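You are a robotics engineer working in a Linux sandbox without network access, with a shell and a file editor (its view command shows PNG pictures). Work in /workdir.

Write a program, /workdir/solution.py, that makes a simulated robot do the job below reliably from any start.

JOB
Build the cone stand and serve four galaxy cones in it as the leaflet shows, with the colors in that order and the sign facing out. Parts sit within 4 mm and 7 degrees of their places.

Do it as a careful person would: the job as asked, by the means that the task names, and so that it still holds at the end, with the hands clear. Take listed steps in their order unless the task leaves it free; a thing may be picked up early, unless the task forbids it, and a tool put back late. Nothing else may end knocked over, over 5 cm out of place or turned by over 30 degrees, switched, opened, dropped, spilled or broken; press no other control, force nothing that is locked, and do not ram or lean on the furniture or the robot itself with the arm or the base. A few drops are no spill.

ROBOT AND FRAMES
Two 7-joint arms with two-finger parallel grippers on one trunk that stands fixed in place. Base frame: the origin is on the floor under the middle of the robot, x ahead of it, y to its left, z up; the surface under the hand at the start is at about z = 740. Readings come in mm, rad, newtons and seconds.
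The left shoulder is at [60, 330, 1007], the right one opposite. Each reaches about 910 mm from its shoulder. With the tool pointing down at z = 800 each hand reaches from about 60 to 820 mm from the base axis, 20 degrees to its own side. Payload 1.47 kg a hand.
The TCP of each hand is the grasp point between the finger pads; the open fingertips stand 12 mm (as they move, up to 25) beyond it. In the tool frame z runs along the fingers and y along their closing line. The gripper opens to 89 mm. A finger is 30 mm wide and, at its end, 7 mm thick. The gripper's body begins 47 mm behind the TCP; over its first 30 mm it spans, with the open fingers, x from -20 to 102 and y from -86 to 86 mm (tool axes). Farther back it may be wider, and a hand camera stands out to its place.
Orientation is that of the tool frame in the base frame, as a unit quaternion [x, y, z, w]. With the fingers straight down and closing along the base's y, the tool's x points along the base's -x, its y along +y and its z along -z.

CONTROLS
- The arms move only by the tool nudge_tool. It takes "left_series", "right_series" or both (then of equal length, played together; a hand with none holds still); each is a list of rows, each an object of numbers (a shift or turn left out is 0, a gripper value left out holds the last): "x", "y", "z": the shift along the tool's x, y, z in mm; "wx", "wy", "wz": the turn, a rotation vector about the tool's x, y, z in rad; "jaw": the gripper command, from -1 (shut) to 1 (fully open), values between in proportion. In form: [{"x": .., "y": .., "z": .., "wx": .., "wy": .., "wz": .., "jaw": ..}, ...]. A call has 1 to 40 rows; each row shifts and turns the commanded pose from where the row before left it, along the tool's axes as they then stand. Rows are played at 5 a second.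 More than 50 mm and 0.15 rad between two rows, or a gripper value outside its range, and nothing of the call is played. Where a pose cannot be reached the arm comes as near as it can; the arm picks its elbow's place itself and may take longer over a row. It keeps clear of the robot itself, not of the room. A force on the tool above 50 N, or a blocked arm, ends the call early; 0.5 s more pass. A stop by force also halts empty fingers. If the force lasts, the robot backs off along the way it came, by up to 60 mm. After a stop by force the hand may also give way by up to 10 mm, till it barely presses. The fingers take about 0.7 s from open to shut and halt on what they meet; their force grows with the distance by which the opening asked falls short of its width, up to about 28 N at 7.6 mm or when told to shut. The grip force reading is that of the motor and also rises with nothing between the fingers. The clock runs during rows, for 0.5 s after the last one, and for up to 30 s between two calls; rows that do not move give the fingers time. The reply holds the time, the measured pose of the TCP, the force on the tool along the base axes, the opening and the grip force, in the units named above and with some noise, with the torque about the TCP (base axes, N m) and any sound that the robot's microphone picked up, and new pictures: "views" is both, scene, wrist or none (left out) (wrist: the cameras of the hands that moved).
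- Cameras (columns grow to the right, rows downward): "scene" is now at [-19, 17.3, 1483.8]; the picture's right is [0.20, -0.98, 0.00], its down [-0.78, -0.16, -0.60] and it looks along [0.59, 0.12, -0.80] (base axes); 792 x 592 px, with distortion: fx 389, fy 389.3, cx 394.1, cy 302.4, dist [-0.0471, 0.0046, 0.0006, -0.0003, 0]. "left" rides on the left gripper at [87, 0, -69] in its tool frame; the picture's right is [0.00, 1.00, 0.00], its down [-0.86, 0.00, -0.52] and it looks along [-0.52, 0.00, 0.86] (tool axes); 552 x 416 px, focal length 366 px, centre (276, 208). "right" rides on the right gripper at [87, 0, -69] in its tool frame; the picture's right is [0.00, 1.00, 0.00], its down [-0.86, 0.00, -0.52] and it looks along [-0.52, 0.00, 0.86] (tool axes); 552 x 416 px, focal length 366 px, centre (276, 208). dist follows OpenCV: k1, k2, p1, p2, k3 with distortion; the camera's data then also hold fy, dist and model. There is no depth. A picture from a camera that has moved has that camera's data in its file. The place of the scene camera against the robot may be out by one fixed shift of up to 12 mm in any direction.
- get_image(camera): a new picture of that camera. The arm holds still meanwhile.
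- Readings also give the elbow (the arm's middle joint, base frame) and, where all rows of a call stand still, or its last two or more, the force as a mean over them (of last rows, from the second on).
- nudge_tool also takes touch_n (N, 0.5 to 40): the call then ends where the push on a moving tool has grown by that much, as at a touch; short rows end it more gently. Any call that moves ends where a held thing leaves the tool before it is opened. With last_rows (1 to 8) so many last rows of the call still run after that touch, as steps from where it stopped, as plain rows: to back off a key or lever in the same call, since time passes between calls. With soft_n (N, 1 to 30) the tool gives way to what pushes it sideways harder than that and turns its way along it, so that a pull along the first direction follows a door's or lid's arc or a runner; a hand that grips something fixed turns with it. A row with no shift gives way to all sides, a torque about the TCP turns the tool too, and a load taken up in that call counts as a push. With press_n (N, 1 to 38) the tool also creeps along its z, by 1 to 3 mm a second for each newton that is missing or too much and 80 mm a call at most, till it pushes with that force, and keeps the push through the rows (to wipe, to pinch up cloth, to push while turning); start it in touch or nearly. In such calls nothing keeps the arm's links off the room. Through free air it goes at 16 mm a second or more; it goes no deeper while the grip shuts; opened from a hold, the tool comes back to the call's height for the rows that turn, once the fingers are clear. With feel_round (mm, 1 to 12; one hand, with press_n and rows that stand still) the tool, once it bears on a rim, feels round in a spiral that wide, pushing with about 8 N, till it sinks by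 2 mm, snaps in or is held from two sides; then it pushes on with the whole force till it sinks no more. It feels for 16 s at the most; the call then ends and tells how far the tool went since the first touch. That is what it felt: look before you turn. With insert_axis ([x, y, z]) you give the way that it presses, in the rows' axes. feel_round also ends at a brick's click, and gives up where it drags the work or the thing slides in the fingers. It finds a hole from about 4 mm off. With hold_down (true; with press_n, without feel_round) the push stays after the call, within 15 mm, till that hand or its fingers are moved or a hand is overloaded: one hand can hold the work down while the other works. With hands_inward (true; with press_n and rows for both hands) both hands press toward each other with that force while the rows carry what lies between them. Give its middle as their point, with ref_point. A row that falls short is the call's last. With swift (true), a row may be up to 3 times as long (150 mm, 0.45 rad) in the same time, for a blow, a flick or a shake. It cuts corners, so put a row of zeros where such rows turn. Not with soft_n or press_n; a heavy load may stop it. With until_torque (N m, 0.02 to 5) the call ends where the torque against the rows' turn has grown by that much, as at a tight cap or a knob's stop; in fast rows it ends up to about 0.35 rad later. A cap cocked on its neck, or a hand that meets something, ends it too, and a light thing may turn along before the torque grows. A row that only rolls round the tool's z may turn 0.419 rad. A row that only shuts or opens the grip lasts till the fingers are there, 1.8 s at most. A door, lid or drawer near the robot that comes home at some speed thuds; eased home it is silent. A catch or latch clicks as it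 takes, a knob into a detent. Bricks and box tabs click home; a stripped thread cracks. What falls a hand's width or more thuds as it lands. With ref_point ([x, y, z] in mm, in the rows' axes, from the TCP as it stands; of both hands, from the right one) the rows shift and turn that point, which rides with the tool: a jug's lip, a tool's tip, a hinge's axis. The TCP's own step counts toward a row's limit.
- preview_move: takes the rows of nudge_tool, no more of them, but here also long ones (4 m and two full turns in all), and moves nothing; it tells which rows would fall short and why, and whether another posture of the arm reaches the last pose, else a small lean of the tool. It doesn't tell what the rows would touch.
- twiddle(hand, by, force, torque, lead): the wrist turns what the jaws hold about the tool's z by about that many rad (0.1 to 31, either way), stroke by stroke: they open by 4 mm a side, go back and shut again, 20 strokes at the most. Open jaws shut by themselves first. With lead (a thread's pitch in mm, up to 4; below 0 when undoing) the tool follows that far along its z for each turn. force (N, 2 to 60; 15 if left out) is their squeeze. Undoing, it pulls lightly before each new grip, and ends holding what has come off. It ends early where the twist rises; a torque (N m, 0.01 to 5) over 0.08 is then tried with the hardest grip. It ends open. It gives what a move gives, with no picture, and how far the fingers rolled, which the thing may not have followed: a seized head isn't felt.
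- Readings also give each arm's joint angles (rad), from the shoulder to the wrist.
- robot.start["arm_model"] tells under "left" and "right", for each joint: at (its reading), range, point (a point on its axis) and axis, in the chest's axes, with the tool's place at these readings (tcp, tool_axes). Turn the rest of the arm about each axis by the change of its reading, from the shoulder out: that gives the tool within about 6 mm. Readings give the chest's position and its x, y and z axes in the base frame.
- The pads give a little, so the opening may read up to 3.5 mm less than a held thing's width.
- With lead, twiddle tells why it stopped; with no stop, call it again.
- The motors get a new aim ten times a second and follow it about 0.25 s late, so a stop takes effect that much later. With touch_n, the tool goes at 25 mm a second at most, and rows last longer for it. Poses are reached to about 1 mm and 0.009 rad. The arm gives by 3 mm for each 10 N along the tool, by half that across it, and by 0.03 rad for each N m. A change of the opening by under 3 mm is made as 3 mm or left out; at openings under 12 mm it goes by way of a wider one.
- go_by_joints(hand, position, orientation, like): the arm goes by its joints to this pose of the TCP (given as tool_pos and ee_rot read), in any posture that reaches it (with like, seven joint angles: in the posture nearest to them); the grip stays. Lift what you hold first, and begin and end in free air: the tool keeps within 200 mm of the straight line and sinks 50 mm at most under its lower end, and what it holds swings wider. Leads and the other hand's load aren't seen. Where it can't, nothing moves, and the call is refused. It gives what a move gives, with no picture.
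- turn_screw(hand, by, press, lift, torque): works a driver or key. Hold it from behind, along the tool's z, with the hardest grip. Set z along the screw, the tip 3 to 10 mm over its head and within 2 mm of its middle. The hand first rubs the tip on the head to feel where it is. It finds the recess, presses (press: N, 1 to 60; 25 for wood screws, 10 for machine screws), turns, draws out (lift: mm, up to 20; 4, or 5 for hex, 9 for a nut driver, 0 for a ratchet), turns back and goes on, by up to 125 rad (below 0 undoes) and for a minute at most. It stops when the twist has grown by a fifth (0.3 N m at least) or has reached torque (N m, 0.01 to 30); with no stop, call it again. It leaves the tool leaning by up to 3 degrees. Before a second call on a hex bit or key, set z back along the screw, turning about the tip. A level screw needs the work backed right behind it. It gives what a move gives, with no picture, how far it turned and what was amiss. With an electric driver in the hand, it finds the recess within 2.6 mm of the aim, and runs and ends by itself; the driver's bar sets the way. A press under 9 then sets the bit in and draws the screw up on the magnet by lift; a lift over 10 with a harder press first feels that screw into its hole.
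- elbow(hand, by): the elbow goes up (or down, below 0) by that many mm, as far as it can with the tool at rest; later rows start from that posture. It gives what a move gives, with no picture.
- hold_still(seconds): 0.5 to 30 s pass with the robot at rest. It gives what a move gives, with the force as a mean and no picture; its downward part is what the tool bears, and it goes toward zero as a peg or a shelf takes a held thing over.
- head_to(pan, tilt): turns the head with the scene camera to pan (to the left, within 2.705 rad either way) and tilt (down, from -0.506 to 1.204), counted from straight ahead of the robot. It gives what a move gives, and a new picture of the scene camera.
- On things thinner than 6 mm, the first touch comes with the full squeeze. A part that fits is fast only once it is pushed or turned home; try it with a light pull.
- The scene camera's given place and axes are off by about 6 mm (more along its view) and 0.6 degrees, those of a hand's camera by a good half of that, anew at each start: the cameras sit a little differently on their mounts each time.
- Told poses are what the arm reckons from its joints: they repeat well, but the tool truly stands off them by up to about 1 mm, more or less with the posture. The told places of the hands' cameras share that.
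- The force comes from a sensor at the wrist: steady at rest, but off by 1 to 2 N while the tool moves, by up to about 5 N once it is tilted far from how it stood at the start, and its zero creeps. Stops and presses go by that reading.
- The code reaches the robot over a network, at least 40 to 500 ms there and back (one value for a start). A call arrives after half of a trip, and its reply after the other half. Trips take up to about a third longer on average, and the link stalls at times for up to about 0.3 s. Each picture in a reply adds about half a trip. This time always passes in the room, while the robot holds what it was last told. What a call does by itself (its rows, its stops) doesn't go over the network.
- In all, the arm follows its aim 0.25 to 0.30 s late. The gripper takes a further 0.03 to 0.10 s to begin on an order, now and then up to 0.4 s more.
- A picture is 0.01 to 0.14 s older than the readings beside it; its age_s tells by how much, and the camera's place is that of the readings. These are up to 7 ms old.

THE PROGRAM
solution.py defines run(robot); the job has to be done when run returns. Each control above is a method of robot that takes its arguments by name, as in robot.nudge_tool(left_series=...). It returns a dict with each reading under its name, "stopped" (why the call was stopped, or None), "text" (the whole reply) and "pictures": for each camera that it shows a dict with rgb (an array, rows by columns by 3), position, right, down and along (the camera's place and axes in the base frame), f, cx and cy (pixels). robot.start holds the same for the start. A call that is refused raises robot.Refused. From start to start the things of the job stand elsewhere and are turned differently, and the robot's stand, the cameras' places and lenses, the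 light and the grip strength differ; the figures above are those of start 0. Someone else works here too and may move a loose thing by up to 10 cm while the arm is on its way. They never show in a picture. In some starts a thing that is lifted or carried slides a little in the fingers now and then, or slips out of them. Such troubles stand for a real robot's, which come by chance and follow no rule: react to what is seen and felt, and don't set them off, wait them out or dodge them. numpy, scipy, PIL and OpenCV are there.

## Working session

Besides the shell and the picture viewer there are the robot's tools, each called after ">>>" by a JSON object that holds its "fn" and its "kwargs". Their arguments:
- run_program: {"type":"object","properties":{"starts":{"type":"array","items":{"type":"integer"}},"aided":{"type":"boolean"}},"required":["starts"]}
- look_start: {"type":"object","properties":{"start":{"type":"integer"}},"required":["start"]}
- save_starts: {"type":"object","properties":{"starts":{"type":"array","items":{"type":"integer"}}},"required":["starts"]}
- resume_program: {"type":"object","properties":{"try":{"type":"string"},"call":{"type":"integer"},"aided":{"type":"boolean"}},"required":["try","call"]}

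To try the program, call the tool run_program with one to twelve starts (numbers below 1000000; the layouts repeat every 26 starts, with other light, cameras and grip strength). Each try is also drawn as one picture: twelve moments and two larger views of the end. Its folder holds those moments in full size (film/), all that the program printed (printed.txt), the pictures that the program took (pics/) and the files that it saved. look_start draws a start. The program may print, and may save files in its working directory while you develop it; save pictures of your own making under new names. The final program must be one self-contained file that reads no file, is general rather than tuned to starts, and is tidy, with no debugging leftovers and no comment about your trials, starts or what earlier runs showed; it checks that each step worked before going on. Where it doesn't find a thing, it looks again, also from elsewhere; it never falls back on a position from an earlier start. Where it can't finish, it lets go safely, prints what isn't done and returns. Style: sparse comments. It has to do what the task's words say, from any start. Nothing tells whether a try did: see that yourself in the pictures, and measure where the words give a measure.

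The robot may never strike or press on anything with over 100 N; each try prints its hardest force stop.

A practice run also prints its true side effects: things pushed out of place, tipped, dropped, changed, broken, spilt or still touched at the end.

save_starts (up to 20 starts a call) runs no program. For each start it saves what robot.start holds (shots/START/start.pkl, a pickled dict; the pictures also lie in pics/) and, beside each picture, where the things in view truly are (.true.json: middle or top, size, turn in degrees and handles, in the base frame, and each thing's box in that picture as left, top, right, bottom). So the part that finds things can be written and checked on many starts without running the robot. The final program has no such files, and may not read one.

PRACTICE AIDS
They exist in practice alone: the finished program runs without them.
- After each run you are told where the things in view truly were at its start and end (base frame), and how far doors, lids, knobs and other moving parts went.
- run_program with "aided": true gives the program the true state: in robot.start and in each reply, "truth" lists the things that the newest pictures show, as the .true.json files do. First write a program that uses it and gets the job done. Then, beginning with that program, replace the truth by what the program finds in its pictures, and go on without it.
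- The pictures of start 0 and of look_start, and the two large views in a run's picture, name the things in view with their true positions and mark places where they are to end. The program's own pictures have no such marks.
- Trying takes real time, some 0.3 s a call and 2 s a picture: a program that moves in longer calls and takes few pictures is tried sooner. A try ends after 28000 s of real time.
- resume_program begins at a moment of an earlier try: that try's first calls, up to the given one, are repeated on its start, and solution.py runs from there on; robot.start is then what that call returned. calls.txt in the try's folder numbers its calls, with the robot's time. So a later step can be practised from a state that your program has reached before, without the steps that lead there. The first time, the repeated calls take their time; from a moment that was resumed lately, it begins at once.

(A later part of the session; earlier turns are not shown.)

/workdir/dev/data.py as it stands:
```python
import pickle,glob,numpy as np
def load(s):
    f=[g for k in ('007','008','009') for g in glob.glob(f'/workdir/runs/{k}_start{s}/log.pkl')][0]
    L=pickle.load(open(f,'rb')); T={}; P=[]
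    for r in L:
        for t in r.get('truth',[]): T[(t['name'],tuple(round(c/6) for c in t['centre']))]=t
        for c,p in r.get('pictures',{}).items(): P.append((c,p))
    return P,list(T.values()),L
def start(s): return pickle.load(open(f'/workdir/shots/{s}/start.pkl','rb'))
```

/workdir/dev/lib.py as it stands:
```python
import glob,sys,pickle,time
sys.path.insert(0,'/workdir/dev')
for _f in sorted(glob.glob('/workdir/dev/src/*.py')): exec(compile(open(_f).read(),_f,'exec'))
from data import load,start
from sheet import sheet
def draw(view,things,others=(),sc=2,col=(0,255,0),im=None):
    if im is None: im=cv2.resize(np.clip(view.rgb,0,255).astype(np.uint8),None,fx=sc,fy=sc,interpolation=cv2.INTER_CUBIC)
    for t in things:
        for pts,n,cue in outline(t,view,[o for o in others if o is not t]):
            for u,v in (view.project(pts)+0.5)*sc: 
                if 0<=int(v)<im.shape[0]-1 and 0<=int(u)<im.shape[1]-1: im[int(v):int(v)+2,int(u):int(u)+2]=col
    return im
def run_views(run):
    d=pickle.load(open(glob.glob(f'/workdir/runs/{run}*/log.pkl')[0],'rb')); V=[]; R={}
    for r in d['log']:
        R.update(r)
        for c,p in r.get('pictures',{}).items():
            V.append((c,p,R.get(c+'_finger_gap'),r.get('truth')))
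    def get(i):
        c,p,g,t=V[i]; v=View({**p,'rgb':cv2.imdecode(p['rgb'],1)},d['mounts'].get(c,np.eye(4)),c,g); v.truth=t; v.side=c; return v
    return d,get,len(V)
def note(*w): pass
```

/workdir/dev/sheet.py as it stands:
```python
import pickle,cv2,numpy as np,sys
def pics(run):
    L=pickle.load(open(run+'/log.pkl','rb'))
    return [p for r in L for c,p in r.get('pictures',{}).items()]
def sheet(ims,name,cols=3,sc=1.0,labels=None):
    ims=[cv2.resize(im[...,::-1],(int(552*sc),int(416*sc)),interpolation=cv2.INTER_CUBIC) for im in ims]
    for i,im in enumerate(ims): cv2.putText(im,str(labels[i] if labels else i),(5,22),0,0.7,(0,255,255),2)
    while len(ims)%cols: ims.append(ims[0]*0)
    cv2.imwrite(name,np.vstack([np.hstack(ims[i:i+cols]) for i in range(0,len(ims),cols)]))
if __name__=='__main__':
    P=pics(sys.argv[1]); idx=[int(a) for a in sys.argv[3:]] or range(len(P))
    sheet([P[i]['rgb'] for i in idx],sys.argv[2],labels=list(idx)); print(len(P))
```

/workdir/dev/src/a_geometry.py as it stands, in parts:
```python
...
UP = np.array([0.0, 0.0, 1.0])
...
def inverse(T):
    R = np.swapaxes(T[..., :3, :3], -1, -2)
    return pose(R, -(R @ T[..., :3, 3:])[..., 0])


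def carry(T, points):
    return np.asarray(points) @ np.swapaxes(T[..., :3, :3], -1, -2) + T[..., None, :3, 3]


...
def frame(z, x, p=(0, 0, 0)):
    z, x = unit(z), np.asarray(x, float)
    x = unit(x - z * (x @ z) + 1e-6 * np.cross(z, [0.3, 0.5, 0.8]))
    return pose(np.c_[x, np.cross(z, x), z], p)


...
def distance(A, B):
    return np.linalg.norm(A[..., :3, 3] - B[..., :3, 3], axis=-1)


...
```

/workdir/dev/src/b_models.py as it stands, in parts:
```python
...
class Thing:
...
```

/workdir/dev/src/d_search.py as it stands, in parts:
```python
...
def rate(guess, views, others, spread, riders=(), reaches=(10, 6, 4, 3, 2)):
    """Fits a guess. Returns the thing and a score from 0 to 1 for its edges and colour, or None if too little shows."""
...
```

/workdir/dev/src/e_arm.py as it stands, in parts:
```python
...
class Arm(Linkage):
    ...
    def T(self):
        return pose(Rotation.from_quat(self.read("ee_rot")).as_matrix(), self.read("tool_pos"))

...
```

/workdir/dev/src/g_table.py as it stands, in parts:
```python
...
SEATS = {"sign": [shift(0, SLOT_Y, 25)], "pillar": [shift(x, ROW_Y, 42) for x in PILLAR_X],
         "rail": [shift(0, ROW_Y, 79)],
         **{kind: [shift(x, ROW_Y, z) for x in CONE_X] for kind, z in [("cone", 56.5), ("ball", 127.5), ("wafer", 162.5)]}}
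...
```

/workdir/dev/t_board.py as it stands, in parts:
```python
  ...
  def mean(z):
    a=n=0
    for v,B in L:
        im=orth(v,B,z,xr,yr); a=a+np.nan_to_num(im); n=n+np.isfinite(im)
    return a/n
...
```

View /workdir/start0/pics/000_scene.png

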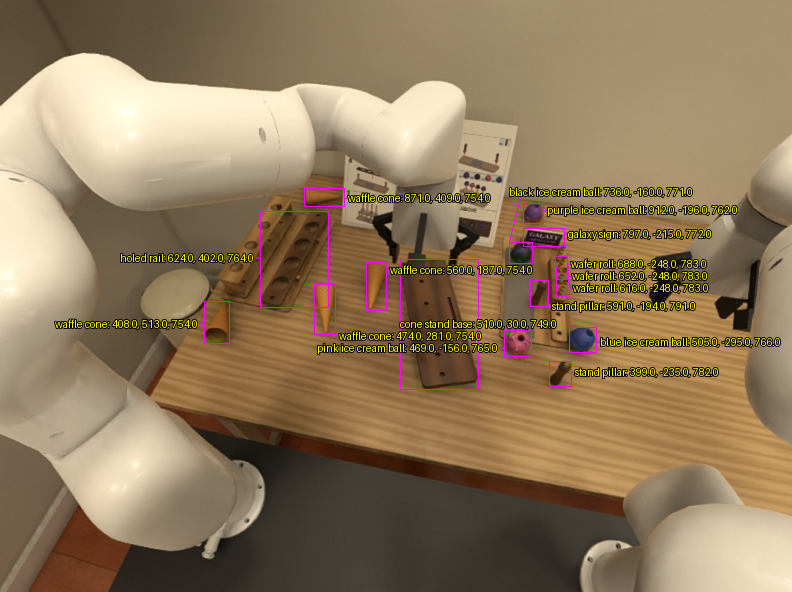

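View /workdir/runs/044_start222/film.png

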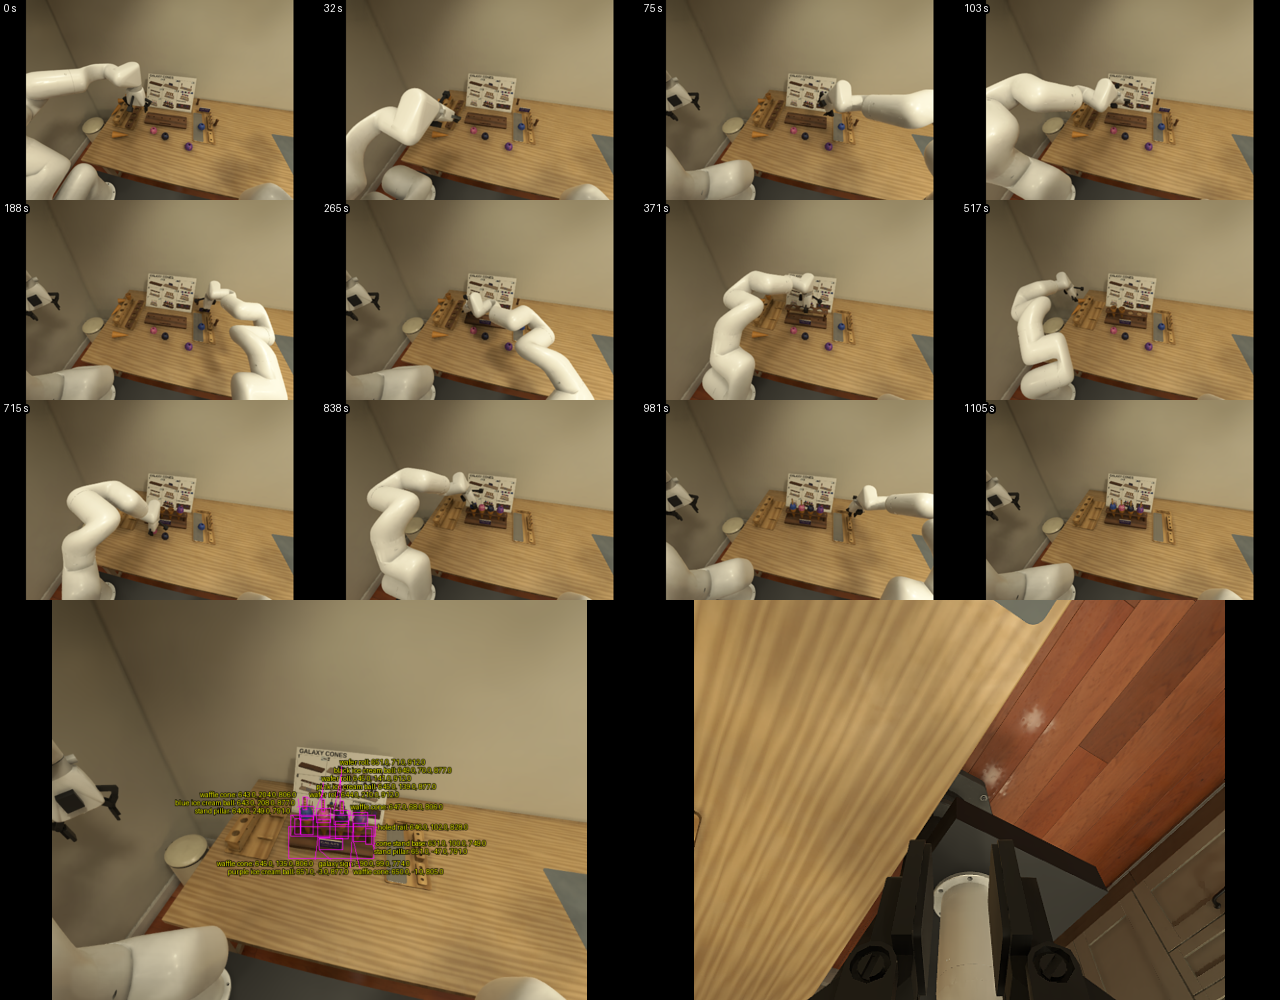

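```bash
cd /workdir/dev; export OMP_NUM_THREADS=1 OPENBLAS_NUM_THREADS=1; cat > t_lean.py <<'E'
"""history of each seated cone/ball/wafer: truth offsets in the base frame"""
from lib import *
for f in sorted(sum([glob.glob(f'/workdir/runs/{a}*/log.pkl') for a in sys.argv[1:]],[])):
    d=pickle.load(open(f,'rb')); base=[Thing(*w) for w in d['world'] if w[0]=='base'][0]; hist={}
    for r in d['log']:
        for x in r.get('truth') or []:
            k=[k for k,nm in dict(cone='waffle',ball='ball',wafer='wafer r').items() if nm in x['name']]
            if not k: continue
            p=carry(inverse(base.T),[x['centre']])[0]
            for i,S in enumerate(SEATS[k[0]]):
                if np.linalg.norm(p-S[:3,3])<9:
                    h=hist.setdefault(i,[]); o=p-S[:3,3]; s=f"{k[0][0]}{o[0]:.1f},{o[1]:.1f}/{x['tilt']}"
                    last=[e for e in h if e[0]==s[0]]
                    if not last or last[-1]!=s: h.append(s)
    print(f.split('/')[-2])
    for i in sorted(hist): print('  ',i,' '.join(hist[i]))
E
python3 t_lean.py 044 041 | cut -c1-260; python3 - <<'E'
import pickle,glob
d=pickle.load(open(glob.glob('/workdir/runs/044_start222/log.pkl')[0],'rb'))
for r in d['log'][::-1]:
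    if r.get('truth'):
        print(r['truth'][0]); break
E
```

```text
041_start121
   0 c1.3,-1.4/1 c0.3,-1.4/1 c0.3,-1.4/0 c0.3,-1.4/1 c0.3,-1.4/0 b2.3,-1.4/2 c1.2,-2.4/0 b-2.5,1.9/2 c-0.7,-0.3/2 b-1.5,1.9/2 w-1.5,1.9/2 b-2.5,1.9/2 w-2.5,2.0/2 b3.5,1.5/2 w5.5,2.5/2 c1.3,-0.4/2 b-1.5,1.9/2 w-0.4,2.9/2 c-0.7,-0.3/2 b2.3,-1.4/1 w3.3,-1.4/1 c1.
   1 c-0.5,-0.7/0 c-1.5,-0.7/0 c-1.5,0.3/1 b-0.4,1.4/1 c-0.5,0.3/1 b1.6,1.3/1 b1.7,2.2/1 b1.6,1.3/1 c0.5,-0.8/1 b2.5,0.2/1 c-0.5,0.3/1 b2.6,1.2/1 b2.7,2.2/1 b2.6,1.2/1 c0.5,-0.8/2 b4.5,0.1/2 w4.6,1.1/2 c0.5,0.2/1 b3.6,1.1/1 w4.7,2.1/1 c0.5,-0.8/1 w4.6,1.1/1 c0
   2 c-1.4,-0.1/2 c-0.4,-0.1/5 c-0.4,-1.1/1 b-1.3,1.0/2 c-0.4,-0.1/2 b0.7,0.9/1 c0.6,-0.2/1 b0.6,-1.1/1 c0.6,-1.2/1 b0.6,-1.1/0 c0.6,-1.2/0 b1.6,-0.2/1 c0.6,-1.2/1 b0.7,0.9/1 c0.6,-0.2/1 b0.6,-0.1/1 c0.6,-1.2/1 b2.7,0.8/2 c1.6,-0.3/2 b1.6,-1.2/0 c0.6,-1.2/0 b-
   3 c-0.2,-0.6/0 c-1.2,-0.5/0 b-0.2,-0.5/1 c-0.2,-0.6/1 b1.8,0.4/1 b2.8,-0.7/1 b1.8,0.4/1 c-0.2,0.4/1 c-0.2,-0.6/1 c0.8,-0.6/2 b3.7,-1.7/2 c-0.2,-0.6/1 b2.8,0.3/1 c0.7,-1.6/2 b2.7,-1.7/2 c0.8,-0.6/2 c-0.2,-0.6/1 b1.8,-0.6/1 b2.8,-0.7/1
041_start136
   0 c-0.5,1.4/1 c0.2,0.6/0 c0.2,0.6/1 b0.3,2.1/4 c0.8,-0.1/1 b2.3,-0.2/1 c0.2,0.6/0 b0.1,-0.8/0 c-0.6,-0.0/1 b-2.7,-0.5/1 b-2.0,0.1/1 w-3.4,0.3/0 b-2.7,-0.5/1 w-3.5,-1.1/1
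   1 c1.1,1.0/1 c0.3,0.3/0 b0.2,-1.1/2 b1.6,-1.2/0 b0.3,0.3/0 w0.3,0.3/0 b1.0,-0.4/0 w1.0,-0.4/0 b1.6,-1.2/0 w1.6,-1.2/0
   2 c-0.2,0.7/0 c-0.9,1.5/0 b-0.2,0.8/2 c0.5,1.4/1 b2.7,1.9/1 b3.4,1.1/1 b2.6,0.5/1 w2.0,1.3/0 c1.2,0.6/1 w4.0,0.4/1
   3 c-0.1,0.4/1 c1.3,0.3/1 b1.3,0.3/1 c0.5,-0.4/1 b1.8,-1.9/1 b1.1,-2.5/1 c0.5,-0.4/0 c0.5,-0.4/1 c-0.9,-0.2/0 b-1.0,-1.6/0 c-0.2,-1.0/0 b-1.1,-3.0/0
041_start139
   0 c-1.8,-0.0/1 c-1.8,-0.0/0 c-1.9,-1.0/1 c-1.8,-0.0/0 b-1.9,-2.0/2 c-1.9,-1.0/1 b-4.0,-2.7/1 c-1.8,-0.0/0 b-2.8,-0.9/0 w-2.9,-1.8/0 c-1.9,-1.0/1 b-4.0,-2.7/1 w-3.1,-3.8/1 b-3.9,-1.7/1 w-3.0,-2.8/1 b-4.0,-2.7/1 w-3.1,-3.8/1
   1 c-2.5,-2.0/3 c-0.3,-0.3/0 c-1.3,-0.2/0 c-0.3,-0.3/0 c-1.3,-0.2/1 c-0.3,-0.3/0 c-1.2,0.8/1 b-4.0,2.2/2 c-1.3,-0.2/1 b-4.1,1.2/1 c-1.2,0.8/1 b-3.0,2.1/1 w-2.9,2.1/0 c-1.3,-0.2/1 b-4.1,1.2/1 w-4.1,1.2/1
   2 c-1.8,-0.2/1 c-0.7,0.6/0 b-2.7,-0.1/4 b-3.6,1.0/1 c-1.7,0.8/1 b-3.7,0.0/1 w-3.9,-1.9/1 c-1.8,-0.2/1 w-4.8,-0.8/1 c-1.7,0.8/1
   3 c-2.2,0.7/1 c-0.2,0.5/1 c-1.2,0.6/1 b-4.1,1.0/3 b-4.0,2.0/1 c-1.1,1.6/1 b-3.9,3.0/1 c-1.2,0.6/2 b-4.3,-0.0/2 c-1.1,1.6/1 b-4.0,2.0/1 c-1.2,0.6/2 b-4.3,-0.0/2 c-1.2,0.6/1 b-3.1,0.9/1 c-1.2,0.6/2 b-4.1,1.0/2
041_start150
   0 c-0.4,-0.2/1 c0.5,-0.6/0 b-1.4,0.3/3 c-0.4,-0.2/0 b-0.0,3.0/1 c0.1,0.7/1 b-4.5,3.1/2 c-0.8,1.2/2 b-3.6,2.6/2 c0.1,0.7/2 b-2.2,3.0/2 w-2.3,3.1/1 b-3.6,2.6/2 w-4.5,3.1/2 b-4.5,3.1/2 w-6.8,3.1/2 c-0.8,1.2/2 b-3.6,2.6/2 w-4.5,3.1/2 c0.1,0.7/2 w-5.4,3.5/2
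   1 c-0.4,-1.3/3 c0.9,-0.9/1 c0.9,-0.9/0 c0.9,-0.9/1 c1.4,-0.0/0 c0.9,-0.9/0 c0.9,-0.9/1 c1.4,-0.0/1 c0.9,-0.9/1 b-0.1,-0.4/3 c1.4,-0.0/1 b-3.6,-0.8/2 c0.0,-0.4/2 b-2.8,-1.3/2 b-2.8,-1.3/1 c0.0,-0.4/1 b-3.6,-0.8/2 w-3.7,-0.8/1 c0.0,-0.4/2 b-2.8,-1.3/2 w-4.1,-
   2 c-0.4,-0.3/1 c0.5,-0.7/0 c0.5,-0.7/1 b-1.0,-1.1/2 c1.8,-0.3/1 b2.6,1.5/1 c2.3,0.6/2 b3.1,2.4/2 c0.5,-0.7/0 b0.8,0.2/0 c1.8,-0.3/1 b3.1,0.2/1 b1.7,-0.3/1 w1.7,-0.2/2 c1.4,1.1/1 b3.1,2.4/1 w3.5,3.3/1 b1.7,2.0/1 w2.1,2.9/1 b3.1,2.4/1 w3.5,3.3/1
   3 c-0.5,-1.4/2 c0.5,0.3/0 c1.4,-0.1/0 b0.8,1.3/2 c-0.4,0.8/1 b-1.9,2.6/1 c-1.3,1.3/2 b-3.6,3.6/2 c-0.4,0.8/1 b-1.9,2.6/1 c-1.3,1.3/2 b-2.7,3.1/2 c-0.4,0.8/1 b-2.7,3.1/1 b-3.2,2.2/1 b-2.7,3.1/1
041_start151
   0 c1.4,-1.0/1 c1.4,-1.0/0 c2.4,-1.0/0 c1.4,-1.0/0 c2.4,0.0/1 c1.4,-1.0/0 c2.4,-1.0/0 c1.4,-1.0/1 b0.4,1.1/2 c2.4,0.0/2 b3.4,3.1/2 c0.4,-0.0/2 b-1.6,3.0/2 c0.4,1.0/2 b-1.6,4.0/2 c0.4,-0.0/2 b-1.6,3.0/2 b-1.6,4.0/2 b-1.6,3.0/2 b-1.6,4.0/2 b-1.6,3.0/2 b-1.6,4.
   1 c2.4,-0.1/1 c1.5,-1.1/0 c1.4,-0.1/1 c1.5,-1.1/0 b1.4,-1.0/1 b0.4,1.0/1 c1.4,-0.1/1 b0.4,-0.0/0 c1.4,-0.1/0 b0.4,1.0/1 c1.4,-0.1/1 b1.4,1.0/1 b-2.6,-0.0/2 b-1.6,-1.0/1 c1.5,-1.1/1 b-1.6,-0.0/1 c0.4,-0.1/1 c1.4,-0.1/1 b-1.6,1.0/1 b-1.6,-0.0/1 b-1.6,1.0/1 c0
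   2 c0.4,-0.2/1 c0.5,-1.2/0 c0.4,-0.2/1 c0.5,-1.2/0 c0.4,-0.2/0 b0.4,-0.1/2 c1.4,-0.2/0 b1.4,-1.1/0 c1.5,-1.2/1 b2.5,-2.1/1 c0.4,-0.2/0 b1.4,-1.1/0 c1.5,-1.2/0 b1.5,-2.1/0 c0.5,-1.2/0 c1.5,-1.2/0 c0.5,-1.2/0 c1.5,-1.2/0 c0.5,-1.2/0 c1.5,-1.2/0 c1.4,-0.2/0 b1.
   3 c0.5,-0.3/2 c0.5,-1.3/0 c0.5,-1.3/1 b0.4,0.8/1 c0.5,-1.3/0 b0.4,-0.2/0 c0.5,-0.3/1 b0.4,1.8/1 c1.5,-0.2/1 b2.4,1.9/1 c1.5,-0.2/3 b5.4,2.9/2 b5.4,1.9/3 b4.4,2.9/3 b5.4,1.9/3 b4.4,2.9/3 b4.4,1.9/3 b4.4,2.9/3 b4.4,1.9/3 b4.4,2.9/3 b4.4,1.9/3 b4.4,2.9/3 b4.4,
044_start219
   0 c-2.1,0.2/1 c-1.1,-0.0/1 b-1.0,0.0/2 c-0.1,-0.2/2 b1.6,-2.5/2 c-1.2,-1.0/1 b-2.5,-2.8/1 c-0.1,-0.2/1 b-0.4,-2.1/1 w0.6,-2.3/1 c-1.2,-1.0/1 b-2.5,-2.8/1 w-1.5,-2.9/1 b-1.5,-2.9/1 w-0.5,-3.1/1 c0.9,-0.4/2 b2.6,-2.6/2 w4.6,-2.9/2 c-1.2,-1.0/1 b-1.5,-2.9/1 w-
   1 c-0.0,0.2/1 c-0.0,0.2/0 c-0.0,0.2/1 b-1.8,1.6/2 c-1.0,0.4/1 b-2.8,1.7/1 b-2.9,0.7/1 c-0.0,0.2/1 b-4.1,-0.1/2 c-0.2,-0.8/1 b-3.1,-0.2/1 b-3.3,-1.2/1 w-3.3,-1.2/0 w-4.4,-2.0/1 c-0.0,0.2/0 b-2.1,-0.4/0 w-2.3,-1.4/0 c-0.2,-0.8/0 b-2.3,-1.4/0 w-3.4,-2.2/0 b-2.
   2 c-1.1,-0.3/1 c-0.1,-0.4/0 b-0.1,-0.4/1 b1.4,2.4/2 c0.0,0.6/2 b-0.7,1.8/1 c-0.9,0.7/1 b1.4,2.4/2 c0.0,0.6/2 b3.2,1.1/2 w3.4,2.1/1 b2.4,2.2/2 w4.6,2.9/2 b3.4,2.1/2 b2.4,2.2/2 b3.4,2.1/2 b2.4,2.2/2 b3.0,0.1/2 w4.2,0.9/2 c-0.1,-0.4/2 b3.2,1.1/2 b2.4,2.2/2 w4.
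   3 c0.1,0.9/1 c0.1,0.9/0 c-0.9,1.1/1 b0.2,1.0/1 c-0.1,-0.1/1 b0.6,-2.2/1 b1.6,-2.3/1 b0.6,-2.2/1 c-0.1,-0.1/3 b4.7,-1.8/3 b3.8,-1.7/3 b5.7,-2.0/3 b4.7,-1.8/3 c-0.1,-0.1/2 b4.7,-1.8/2 c-0.1,-0.1/3 b4.7,-1.8/3 c-0.1,-0.1/2 b3.8,-1.7/2 c-0.1,-0.1/3 b4.7,-1.8/3 
044_start221
   0 c0.8,3.0/1 c0.7,2.0/0 c-2.3,1.1/3 c0.7,2.0/0 c0.8,3.0/0 b-0.2,4.0/2 c-0.3,2.0/1 b-3.2,3.2/1 b-2.2,3.2/1 c0.7,2.0/0 b-0.3,2.0/0 w-0.3,2.1/2 c-0.3,2.0/1 b-2.2,3.2/1 w-2.2,3.2/1
   1 c-0.2,2.1/1 c-1.2,1.2/3 c-0.2,1.1/2 c-0.2,2.1/2 b-1.2,1.2/1 b-2.2,2.2/2 b-2.2,1.2/2 b-2.4,-1.8/2 c-0.2,1.1/2 b-3.4,-1.7/2 b-2.3,-0.8/2 w-3.4,-0.7/2 b-3.4,-1.7/2 w-4.5,-2.6/2 b-3.3,-0.7/2 b-3.4,-1.7/2
   2 c-2.2,0.3/1 c-1.2,0.2/0 b1.9,1.1/3 c-0.2,0.2/1 b3.1,4.0/2 c0.9,1.1/2 w4.0,4.0/2 w5.1,4.9/2
   3 c-0.9,2.3/1 c0.1,2.3/0 b-1.0,1.4/2 c-1.0,0.3/2 b-2.2,-2.6/2 c-0.0,0.3/2 b-0.2,-2.7/2 b3.8,-1.9/2 b2.8,-2.9/2 b2.8,-1.9/2 b3.8,-2.9/2 b3.8,-1.9/2 b3.8,-2.9/2
044_start222
   0 c1.0,1.0/1 c0.0,0.1/1 c1.0,0.0/1 c0.0,0.1/1 c1.0,0.0/1 c1.0,0.0/0 c1.0,0.0/1 c1.0,0.0/0 b-0.9,1.2/3 c1.0,0.0/1 b-4.0,-0.7/2 c-0.0,-0.9/2 b-5.9,1.4/3 w-5.0,0.4/3 c-0.9,1.1/3 b-3.9,2.3/2 w-5.9,3.4/2 c-0.9,1.1/2 b-5.8,4.4/3 c-0.9,2.1/3 b-5.0,0.4/2 w-6.9,1.5/
   1 c-0.9,0.4/0 b-0.9,0.4/1 c0.1,0.3/0 b-1.9,1.5/0 c-0.9,0.4/0 b-4.9,1.6/1 c0.1,0.3/2 b-3.9,1.6/2 b-4.9,1.6/2 c-0.9,0.4/2 b-3.9,0.6/2 c0.1,0.3/2 b-5.8,3.6/3 w-5.8,2.7/3 c-0.9,1.4/3 b-4.0,-0.4/2 w-6.0,-0.3/2 c0.0,-0.7/2 b-3.8,2.6/2 w-5.8,3.7/2 c0.1,1.3/2 b-4.0
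   2 c-1.9,-0.4/2 c0.1,-0.4/1 c-0.9,-0.4/1 b-1.9,-0.3/1 c-0.9,0.6/2 b-2.8,2.8/2 c-0.9,-0.4/2 b-1.8,1.7/2 c-1.9,-0.4/2 b-3.8,1.8/2 c-0.9,-0.4/2 b-1.8,1.7/2 c-1.9,0.6/3 b-3.7,3.8/3 c-0.9,-0.4/2 b-2.8,1.8/2 c-0.9,0.6/2 b-1.8,2.7/2 w-1.8,2.8/3 c-0.9,-0.4/2 b-2.8,1
   3 c-0.8,0.9/1 c-0.8,-0.1/0 b0.2,-0.1/1 c0.2,-0.2/1 b2.2,-0.2/1 b3.2,-0.2/1 c-0.8,0.9/1 b1.3,2.9/1 c0.2,0.8/1 b2.2,1.8/1 c-0.8,1.9/2 b0.3,3.9/2 c0.2,-0.2/1 b2.2,-0.2/1 c0.2,0.8/1 b2.3,2.8/1 c0.2,-0.2/1 b2.2,0.8/1 c-0.8,-0.1/0 b1.2,0.9/0 c0.2,-0.2/1 b2.2,0.8/
044_start231
   0 c-0.9,1.1/1 c-0.9,1.1/0 b-1.7,-0.0/3 c-0.7,0.1/1 b0.4,-0.6/1 c-0.9,1.1/1 b-0.5,-0.8/1 c0.3,0.3/1 b1.6,-1.4/1 b1.4,-0.4/1 c0.1,1.3/1 b0.2,0.4/1 w1.2,0.6/1 c0.3,0.3/1 b1.6,-1.4/1 w2.6,-1.2/1 c-0.9,1.1/1 b0.2,0.4/1 w0.2,0.4/1 c0.3,0.3/1 b1.4,-0.4/1 w2.6,-1.2
   1 c-0.6,1.2/1 c-0.6,1.2/0 c-0.4,0.2/1 b-1.3,-0.9/3 c0.3,1.4/1 b1.3,1.7/1 c0.5,0.4/1 b1.5,0.7/1 c-0.6,1.2/0 b-0.7,1.3/0 c-1.6,1.0/0 b-1.9,2.1/0 w-2.9,1.9/1 c0.3,1.4/1 b1.3,1.7/1 w1.3,1.7/1 c-0.6,1.2/0 b0.3,1.5/0 w-0.9,2.3/0 c0.3,1.4/1 b1.3,1.7/1 w1.3,1.7/1 c
   2 c-0.4,1.3/0 c-0.2,0.3/0 b-1.4,1.2/2 b-1.6,2.2/0 c-0.4,1.3/0 b-1.8,3.2/1 c-0.4,1.3/1 b-1.6,2.2/0 c-0.4,1.3/0 b-2.6,2.0/0 w-3.4,0.9/0 b-2.6,2.0/1 w-3.6,1.8/0 c-0.4,1.3/1 b-2.6,2.0/0 c-0.4,1.3/0 b-2.6,2.0/1 w-3.6,1.8/1 c-0.4,1.3/1
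   3 c1.0,0.7/0 c0.8,1.6/0 c0.8,1.6/1 b-1.2,1.3/2 c-0.7,-0.7/2 b-3.5,-2.2/2 c-0.9,0.3/2 b-4.7,-1.4/2 b-3.5,-2.2/2 b-2.7,-1.0/2 b-3.5,-2.2/2
044_start256
   0 c-0.2,0.6/0 c-0.3,-0.4/1 c-0.2,0.6/1 c-0.2,0.6/0 c-0.2,0.6/1 b-0.3,-0.3/2 c-0.4,-1.4/1 b0.4,-3.4/1 b-0.6,-3.3/1 w0.3,-4.3/1 b0.4,-3.4/1 w1.2,-5.4/1 b1.4,-3.5/1
   1 c-0.7,1.9/2 c-0.9,-0.1/0 b-0.8,1.0/3 c-0.9,-0.1/1 b0.9,-2.2/1 c-0.0,-1.2/1 b1.2,0.8/1 c0.1,-0.2/1 b4.2,0.5/2 c0.1,-0.2/2 b3.0,-1.4/2 c-0.0,-1.2/2 b3.9,-2.5/2 b2.2,0.7/1 w2.0,-1.3/3 c-0.9,-0.1/1 b3.1,-0.4/2 w3.1,-0.4/2 c0.1,-0.2/2
   2 c-0.5,0.1/1 c-1.5,0.2/0 c-0.5,0.1/0 b-0.6,-0.8/4 c-0.6,-0.9/1 b2.1,-3.1/1 c0.4,-1.0/2 b3.1,-3.2/2 c-0.6,-0.9/1 b1.3,-2.0/1 w0.2,-2.9/1 c0.4,-1.0/2 b3.1,-3.2/2 w2.0,-4.1/2
   3 c-0.3,-0.7/0 c-0.2,0.3/1 b-1.2,0.5/1 c-0.3,-0.7/0 b-0.5,-2.6/0 b-0.4,-1.6/0 b-0.5,-2.6/0 c-0.3,-0.7/1 b-1.5,-2.5/1 c-0.3,-0.7/0 b-0.5,-2.6/0 c-0.3,-0.7/1 b0.5,-2.7/1 c-0.3,-0.7/0 b-0.5,-2.6/0 b0.5,-2.7/0 b-0.4,-1.6/0 c-0.3,-0.7/1 b0.5,-2.7/1
{'name': 'cone stand base', 'centre': [631.0, 100.0, 749.0], 'size': [340.0, 116.0, 18.0], 'yaw': -88.0, 'tilt': 0, 'foot_top_z': [740.0, 758.0]}
```

```bash
cd /workdir/dev; export OMP_NUM_THREADS=1 OPENBLAS_NUM_THREADS=1; cat t_ev.py; grep -n "p14[0-6] " ../runs/044_start219/notes.txt | cut -c1-170 | head -30; python3 t_ev.py 044_start219 142 143 144; cat job0.py; cat lib.py
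```

```text
from lib import *
d,get,n=run_views(sys.argv[1]); ims=[]; lab=[]
for a in sys.argv[2:]:
    i=int(a); v=get(i); im=None
    for w,pi,kind,T0,T1,oth in d['ev']:
        if pi==i: im=draw(v,[Thing(kind,T1)],[Thing(*o) for o in oth] if w=='renew' else [],im=im,col=(0,255,0) if w=='weigh' else (0,255,255))
    ims.append(im if im is not None else v.rgb.astype(np.uint8)); lab.append(a)
sheet(ims,'/tmp/a.png',4 if len(ims)>6 else 3,0.72 if len(ims)>6 else 0.9,lab)
192:[731 p141 1081s] still wafer [725.2, -147.7, 865.7] d[0,0,0] 0.0deg 1.0 err?
193:[734 p142 1085s] still wafer [688.5, 93.6, 962.7] d[0,0,0] 0.0deg 1.0 err?
194:[734 p142 1085s] stand base [659.6, 193.1, 749.7] d[0.5, -0.4, 0.0] 0.0deg 0.79 437 err[0.6, 0.1, 0.7] tilt0.1/0
195:[734 p142 1085s] renew purple ball [690.7, 91.9, 877.0] d[1.5, -1.5, -1.9] 10.1deg 0.67 err[1.7, 2.9, 0.0] tilt10.7/3
196:[739 p142 1091s] insert wafer [0.0, 0.0] 24.36 True [0.8, -1.6, 1.2]
197:[742 p142 1095s] insert wafer [1.3, 0.7] 24.56 True [1.0, -1.8, 1.2]
198:[745 p142 1099s] insert wafer [-1.3, -0.7] 24.26 True [0.5, -1.7, 1.1]
199:[750 p143 1103s] still wafer [690.8, 95.5, 962.0] d[0,0,0] 0.0deg 1.0 err?
200:[750 p143 1103s] stand base [659.2, 193.3, 749.7] d[-0.4, 0.2, -0.0] 0.0deg 0.80 432 err[0.2, 0.3, 0.7] tilt0.1/0
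201:[750 p143 1103s] renew purple ball [690.4, 92.5, 877.0] d[0.1, 0.3, -0.0] 0.4deg 0.56 err[1.4, 3.5, -0.0] tilt11.0/3
202:[755 p143 1110s] insert wafer [0.0, 0.0] 24.36 True [0.5, -1.8, 1.3]
203:[758 p143 1114s] insert wafer [1.3, 0.7] 24.16 True [0.9, -1.9, 1.8]
204:[761 p143 1118s] insert wafer [-1.3, -0.7] 24.16 True [0.6, -1.8, 1.5]
205:[764 p143 1122s] insert wafer [2.6, 1.5] 24.46 True [1.2, -2.1, 0.3]
206:[767 p143 1126s] insert wafer [-2.6, -1.5] 24.66 True [0.7, -1.5, 0.5]
207:[770 p143 1131s] insert wafer [-0.0, 1.5] 23.66 True [0.8, -1.9, 1.0]
208:[773 p143 1135s] insert wafer [0.0, -1.5] 24.26 True [0.6, -1.6, 1.5]
209:[776 p143 1139s] insert wafer [-1.3, 0.8] 24.16 True [1.2, -2.2, 0.6]
210:[779 p143 1143s] insert wafer [1.3, -0.8] 24.16 True [0.8, -2.0, 0.9]
211:[784 p144 1148s] still wafer [690.6, 96.8, 962.1] d[0,0,0] 0.0deg 1.0 err?
212:[784 p144 1148s] stand base [659.3, 193.1, 749.7] d[0.1, -0.2, 0.0] 0.0deg 0.79 437 err[0.3, 0.1, 0.7] tilt0.1/0
213:[784 p144 1148s] renew purple ball [690.4, 92.4, 877.1] d[-0.1, 0.1, 0.1] 0.9deg 0.56 err[1.4, 3.4, 0.1] tilt11.7/2
214:[789 p144 1155s] insert wafer [0.0, 0.0] 23.96 True [1.0, -2.0, 2.3]
215:[792 p144 1160s] insert wafer [1.3, 2.3] 24.16 True [0.8, -2.0, 0.5]
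216:[795 p144 1164s] insert wafer [-1.3, -2.3] 24.16 True [0.4, -1.5, 1.7]
217:[798 p144 1168s] insert wafer [-2.6, 0.1] 24.16 True [1.0, -2.3, 1.2]
218:[801 p144 1172s] insert wafer [2.6, -0.1] 24.56 True [1.2, -1.7, 1.4]
219:[804 p144 1176s] insert wafer [-1.3, 2.3] 24.36 True [0.8, -1.9, 0.2]
220:[807 p144 1181s] insert wafer [1.3, -2.3] 23.36 True [0.8, -1.9, 1.6]
221:[810 p144 1186s] insert wafer [3.9, 2.2] 23.96 True [0.8, -2.1, 1.4]
from lib import *
import types
exec(open('/workdir/dev/h.py').read().split('def _f(x)')[0])
def job_at(run,call):
    d=pickle.load(open(glob.glob(f'/workdir/runs/{run}*/log.pkl')[0],'rb'))
    s=dict(start(0)); R={}
    for r in d['log']:
        if r['n']<=call: R.update(r)
    s.update({k:v for k,v in R.items() if k!='pictures'})
    J=Job(types.SimpleNamespace(start=s,Refused=KeyError)); load_state(J,d['ck'][call]); return J,d
import glob,sys,pickle,time
sys.path.insert(0,'/workdir/dev')
for _f in sorted(glob.glob('/workdir/dev/src/*.py')): exec(compile(open(_f).read(),_f,'exec'))
from data import load,start
from sheet import sheet
def draw(view,things,others=(),sc=2,col=(0,255,0),im=None):
    if im is None: im=cv2.resize(np.clip(view.rgb,0,255).astype(np.uint8),None,fx=sc,fy=sc,interpolation=cv2.INTER_CUBIC)
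    for t in things:
        for pts,n,cue in outline(t,view,[o for o in others if o is not t]):
            for u,v in (view.project(pts)+0.5)*sc: 
                if 0<=int(v)<im.shape[0]-1 and 0<=int(u)<im.shape[1]-1: im[int(v):int(v)+2,int(u):int(u)+2]=col
    return im
def run_views(run):
    d=pickle.load(open(glob.glob(f'/workdir/runs/{run}*/log.pkl')[0],'rb')); V=[]; R={}
    for r in d['log']:
        R.update(r)
        for c,p in r.get('pictures',{}).items():
            V.append((c,p,R.get(c+'_finger_gap'),r.get('truth')))
    def get(i):
        c,p,g,t=V[i]; v=View({**p,'rgb':cv2.imdecode(p['rgb'],1)},d['mounts'].get(c,np.eye(4)),c,g); v.truth=t; v.side=c; return v
    return d,get,len(V)
def note(*w): pass
```

View /tmp/a.png

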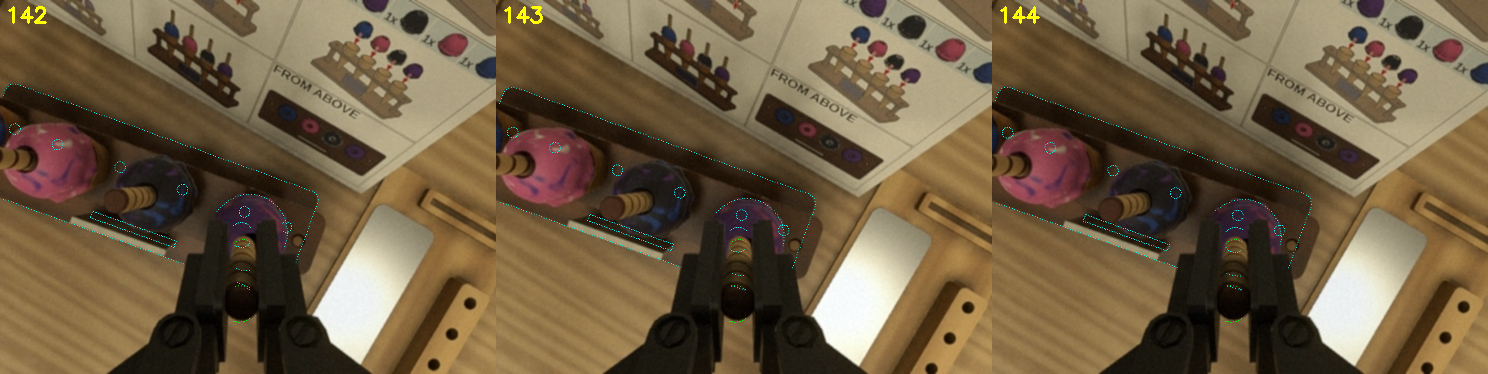

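```bash
cd /workdir/dev; export OMP_NUM_THREADS=1 OPENBLAS_NUM_THREADS=1; cat > t_ballfit.py <<'E'
from lib import *
rows=[]
for f in sorted(sum([glob.glob(f'/workdir/runs/{a}*/log.pkl') for a in sys.argv[1:]],[])):
    run=f.split('/')[-2]; d,get,n=run_views(run)
    for w,pi,kind,T0,T1,oth in d['ev']:
        if w!='renew' or kind!='ball': continue
        held=[e for e in d['ev'] if e[1]==pi and e[0]=='weigh' and e[2]=='wafer']
        if not held: continue
        v=get(pi); others=[Thing(*o) for o in oth]; base=[o for o in others if o.kind=='base'][0]
        hide=others+[Thing('wafer',held[-1][4])]
        seat=min((base.T@S for S in SEATS['ball']),key=lambda S:distance(S,T0))
        tr=[x for x in v.truth or [] if 'ball' in x['name'] and np.linalg.norm(x['centre']-seat[:3,3])<10]
        if not tr: continue
        c=np.array(tr[0]['centre']); hole=(c+(c-seat[:3,3])*22/129)[:2]
        def err(T): return np.linalg.norm((T[:3,3]+22*T[:3,2])[:2]-hole)
        out=[err(T1)]; sc=[]
        for start in (seat,):
            for sp in ((3,3,1,2,2,1e-3),(3,3,0.5,1,1,1e-3)):
                t,s=rate(Thing('ball',start),[v],hide,np.array(sp),reaches=(14,9,6,4,3,2)); out.append(err(t.T)); sc.append(s or 0)
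        old=frame(UP,T0[:3,0],np.r_[T0[:2,3],seat[2,3]])
        t,s=rate(Thing('ball',old),[v],hide,np.array((3,3,0.5,1,1,1e-3)),reaches=(14,9,6,4,3,2)); out.append(err(t.T)); sc.append(s or 0)
        best=out[2] if sc[1]>=sc[2] else out[3]; out.append(best)
        out.append(err(T0)); out.append(err(seat))
        rows.append(out)
        if max(out[:5])>2: print(run,pi,np.round(out,1),np.round(sc,2))
rows=np.array(rows); print(len(rows),'cur,lean2,lean1,old-lean1,best,prev,seat'); print(rows.mean(0).round(2)); print(np.percentile(rows,90,axis=0).round(2)); print(rows.max(0).round(2))
E
time python3 t_ballfit.py 039 040 041 042 043 044
```

```text
041_start121 149 [4.4 4.4 4.4 2.5 4.4 1.7 4.4] [0 0 0]
041_start151 112 [5.2 5.2 5.2 5.3 5.2 6.5 5.2] [0 0 0]
041_start151 113 [5.  5.  5.  5.  5.  6.1 5. ] [0 0 0]
041_start151 114 [6.2 6.2 6.2 5.8 6.2 7.  6.2] [0 0 0]
041_start151 139 [1.9 2.  2.  1.8 1.8 0.3 2.4] [0.78 0.74 0.79]
043_start233 148 [3.5 1.8 1.8 1.9 1.8 3.8 4.8] [0.88 0.88 0.82]
044_start219 142 [8.4 2.4 2.4 2.4 2.4 5.8 7.5] [0.58 0.62 0.68]
044_start219 143 [9.  2.7 2.7 2.4 2.4 8.6 7.7] [0.63 0.61 0.64]
044_start219 144 [9.1 2.6 2.4 2.2 2.2 8.7 7.5] [0.7  0.65 0.72]
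044_start219 155 [1.2 3.  3.1 2.6 3.1 1.1 7.6] [0.82 0.84 0.76]
044_start221 133 [2.1 2.1 2.2 2.3 2.2 5.7 5.9] [0.87 0.82 0.82]
044_start221 147 [3.1 2.4 2.7 2.7 2.7 7.  7.2] [0.87 0.85 0.81]
044_start231 128 [0.3 0.3 0.6 2.2 2.2 2.3 0.5] [0.8 0.7 0.8]
044_start231 142 [2.  2.  2.  2.  2.  1.9 5.7] [0.81 0.83 0.8 ]
044_start256 143 [2.6 2.9 2.9 3.  2.9 4.7 7. ] [0.67 0.71 0.69]
044_start256 150 [4.4 6.8 6.8 3.1 6.8 2.9 6.8] [0 0 0]
55 cur,lean2,lean1,old-lean1,best,prev,seat
[1.99 1.65 1.64 1.54 1.63 2.76 3.87]
[4.73 2.97 3.03 2.66 3.03 6.35 6.94]
[9.14 6.77 6.77 5.84 6.77 8.75 7.69]
real	0m15.544s
user	0m14.613s
sys	0m0.901s
```

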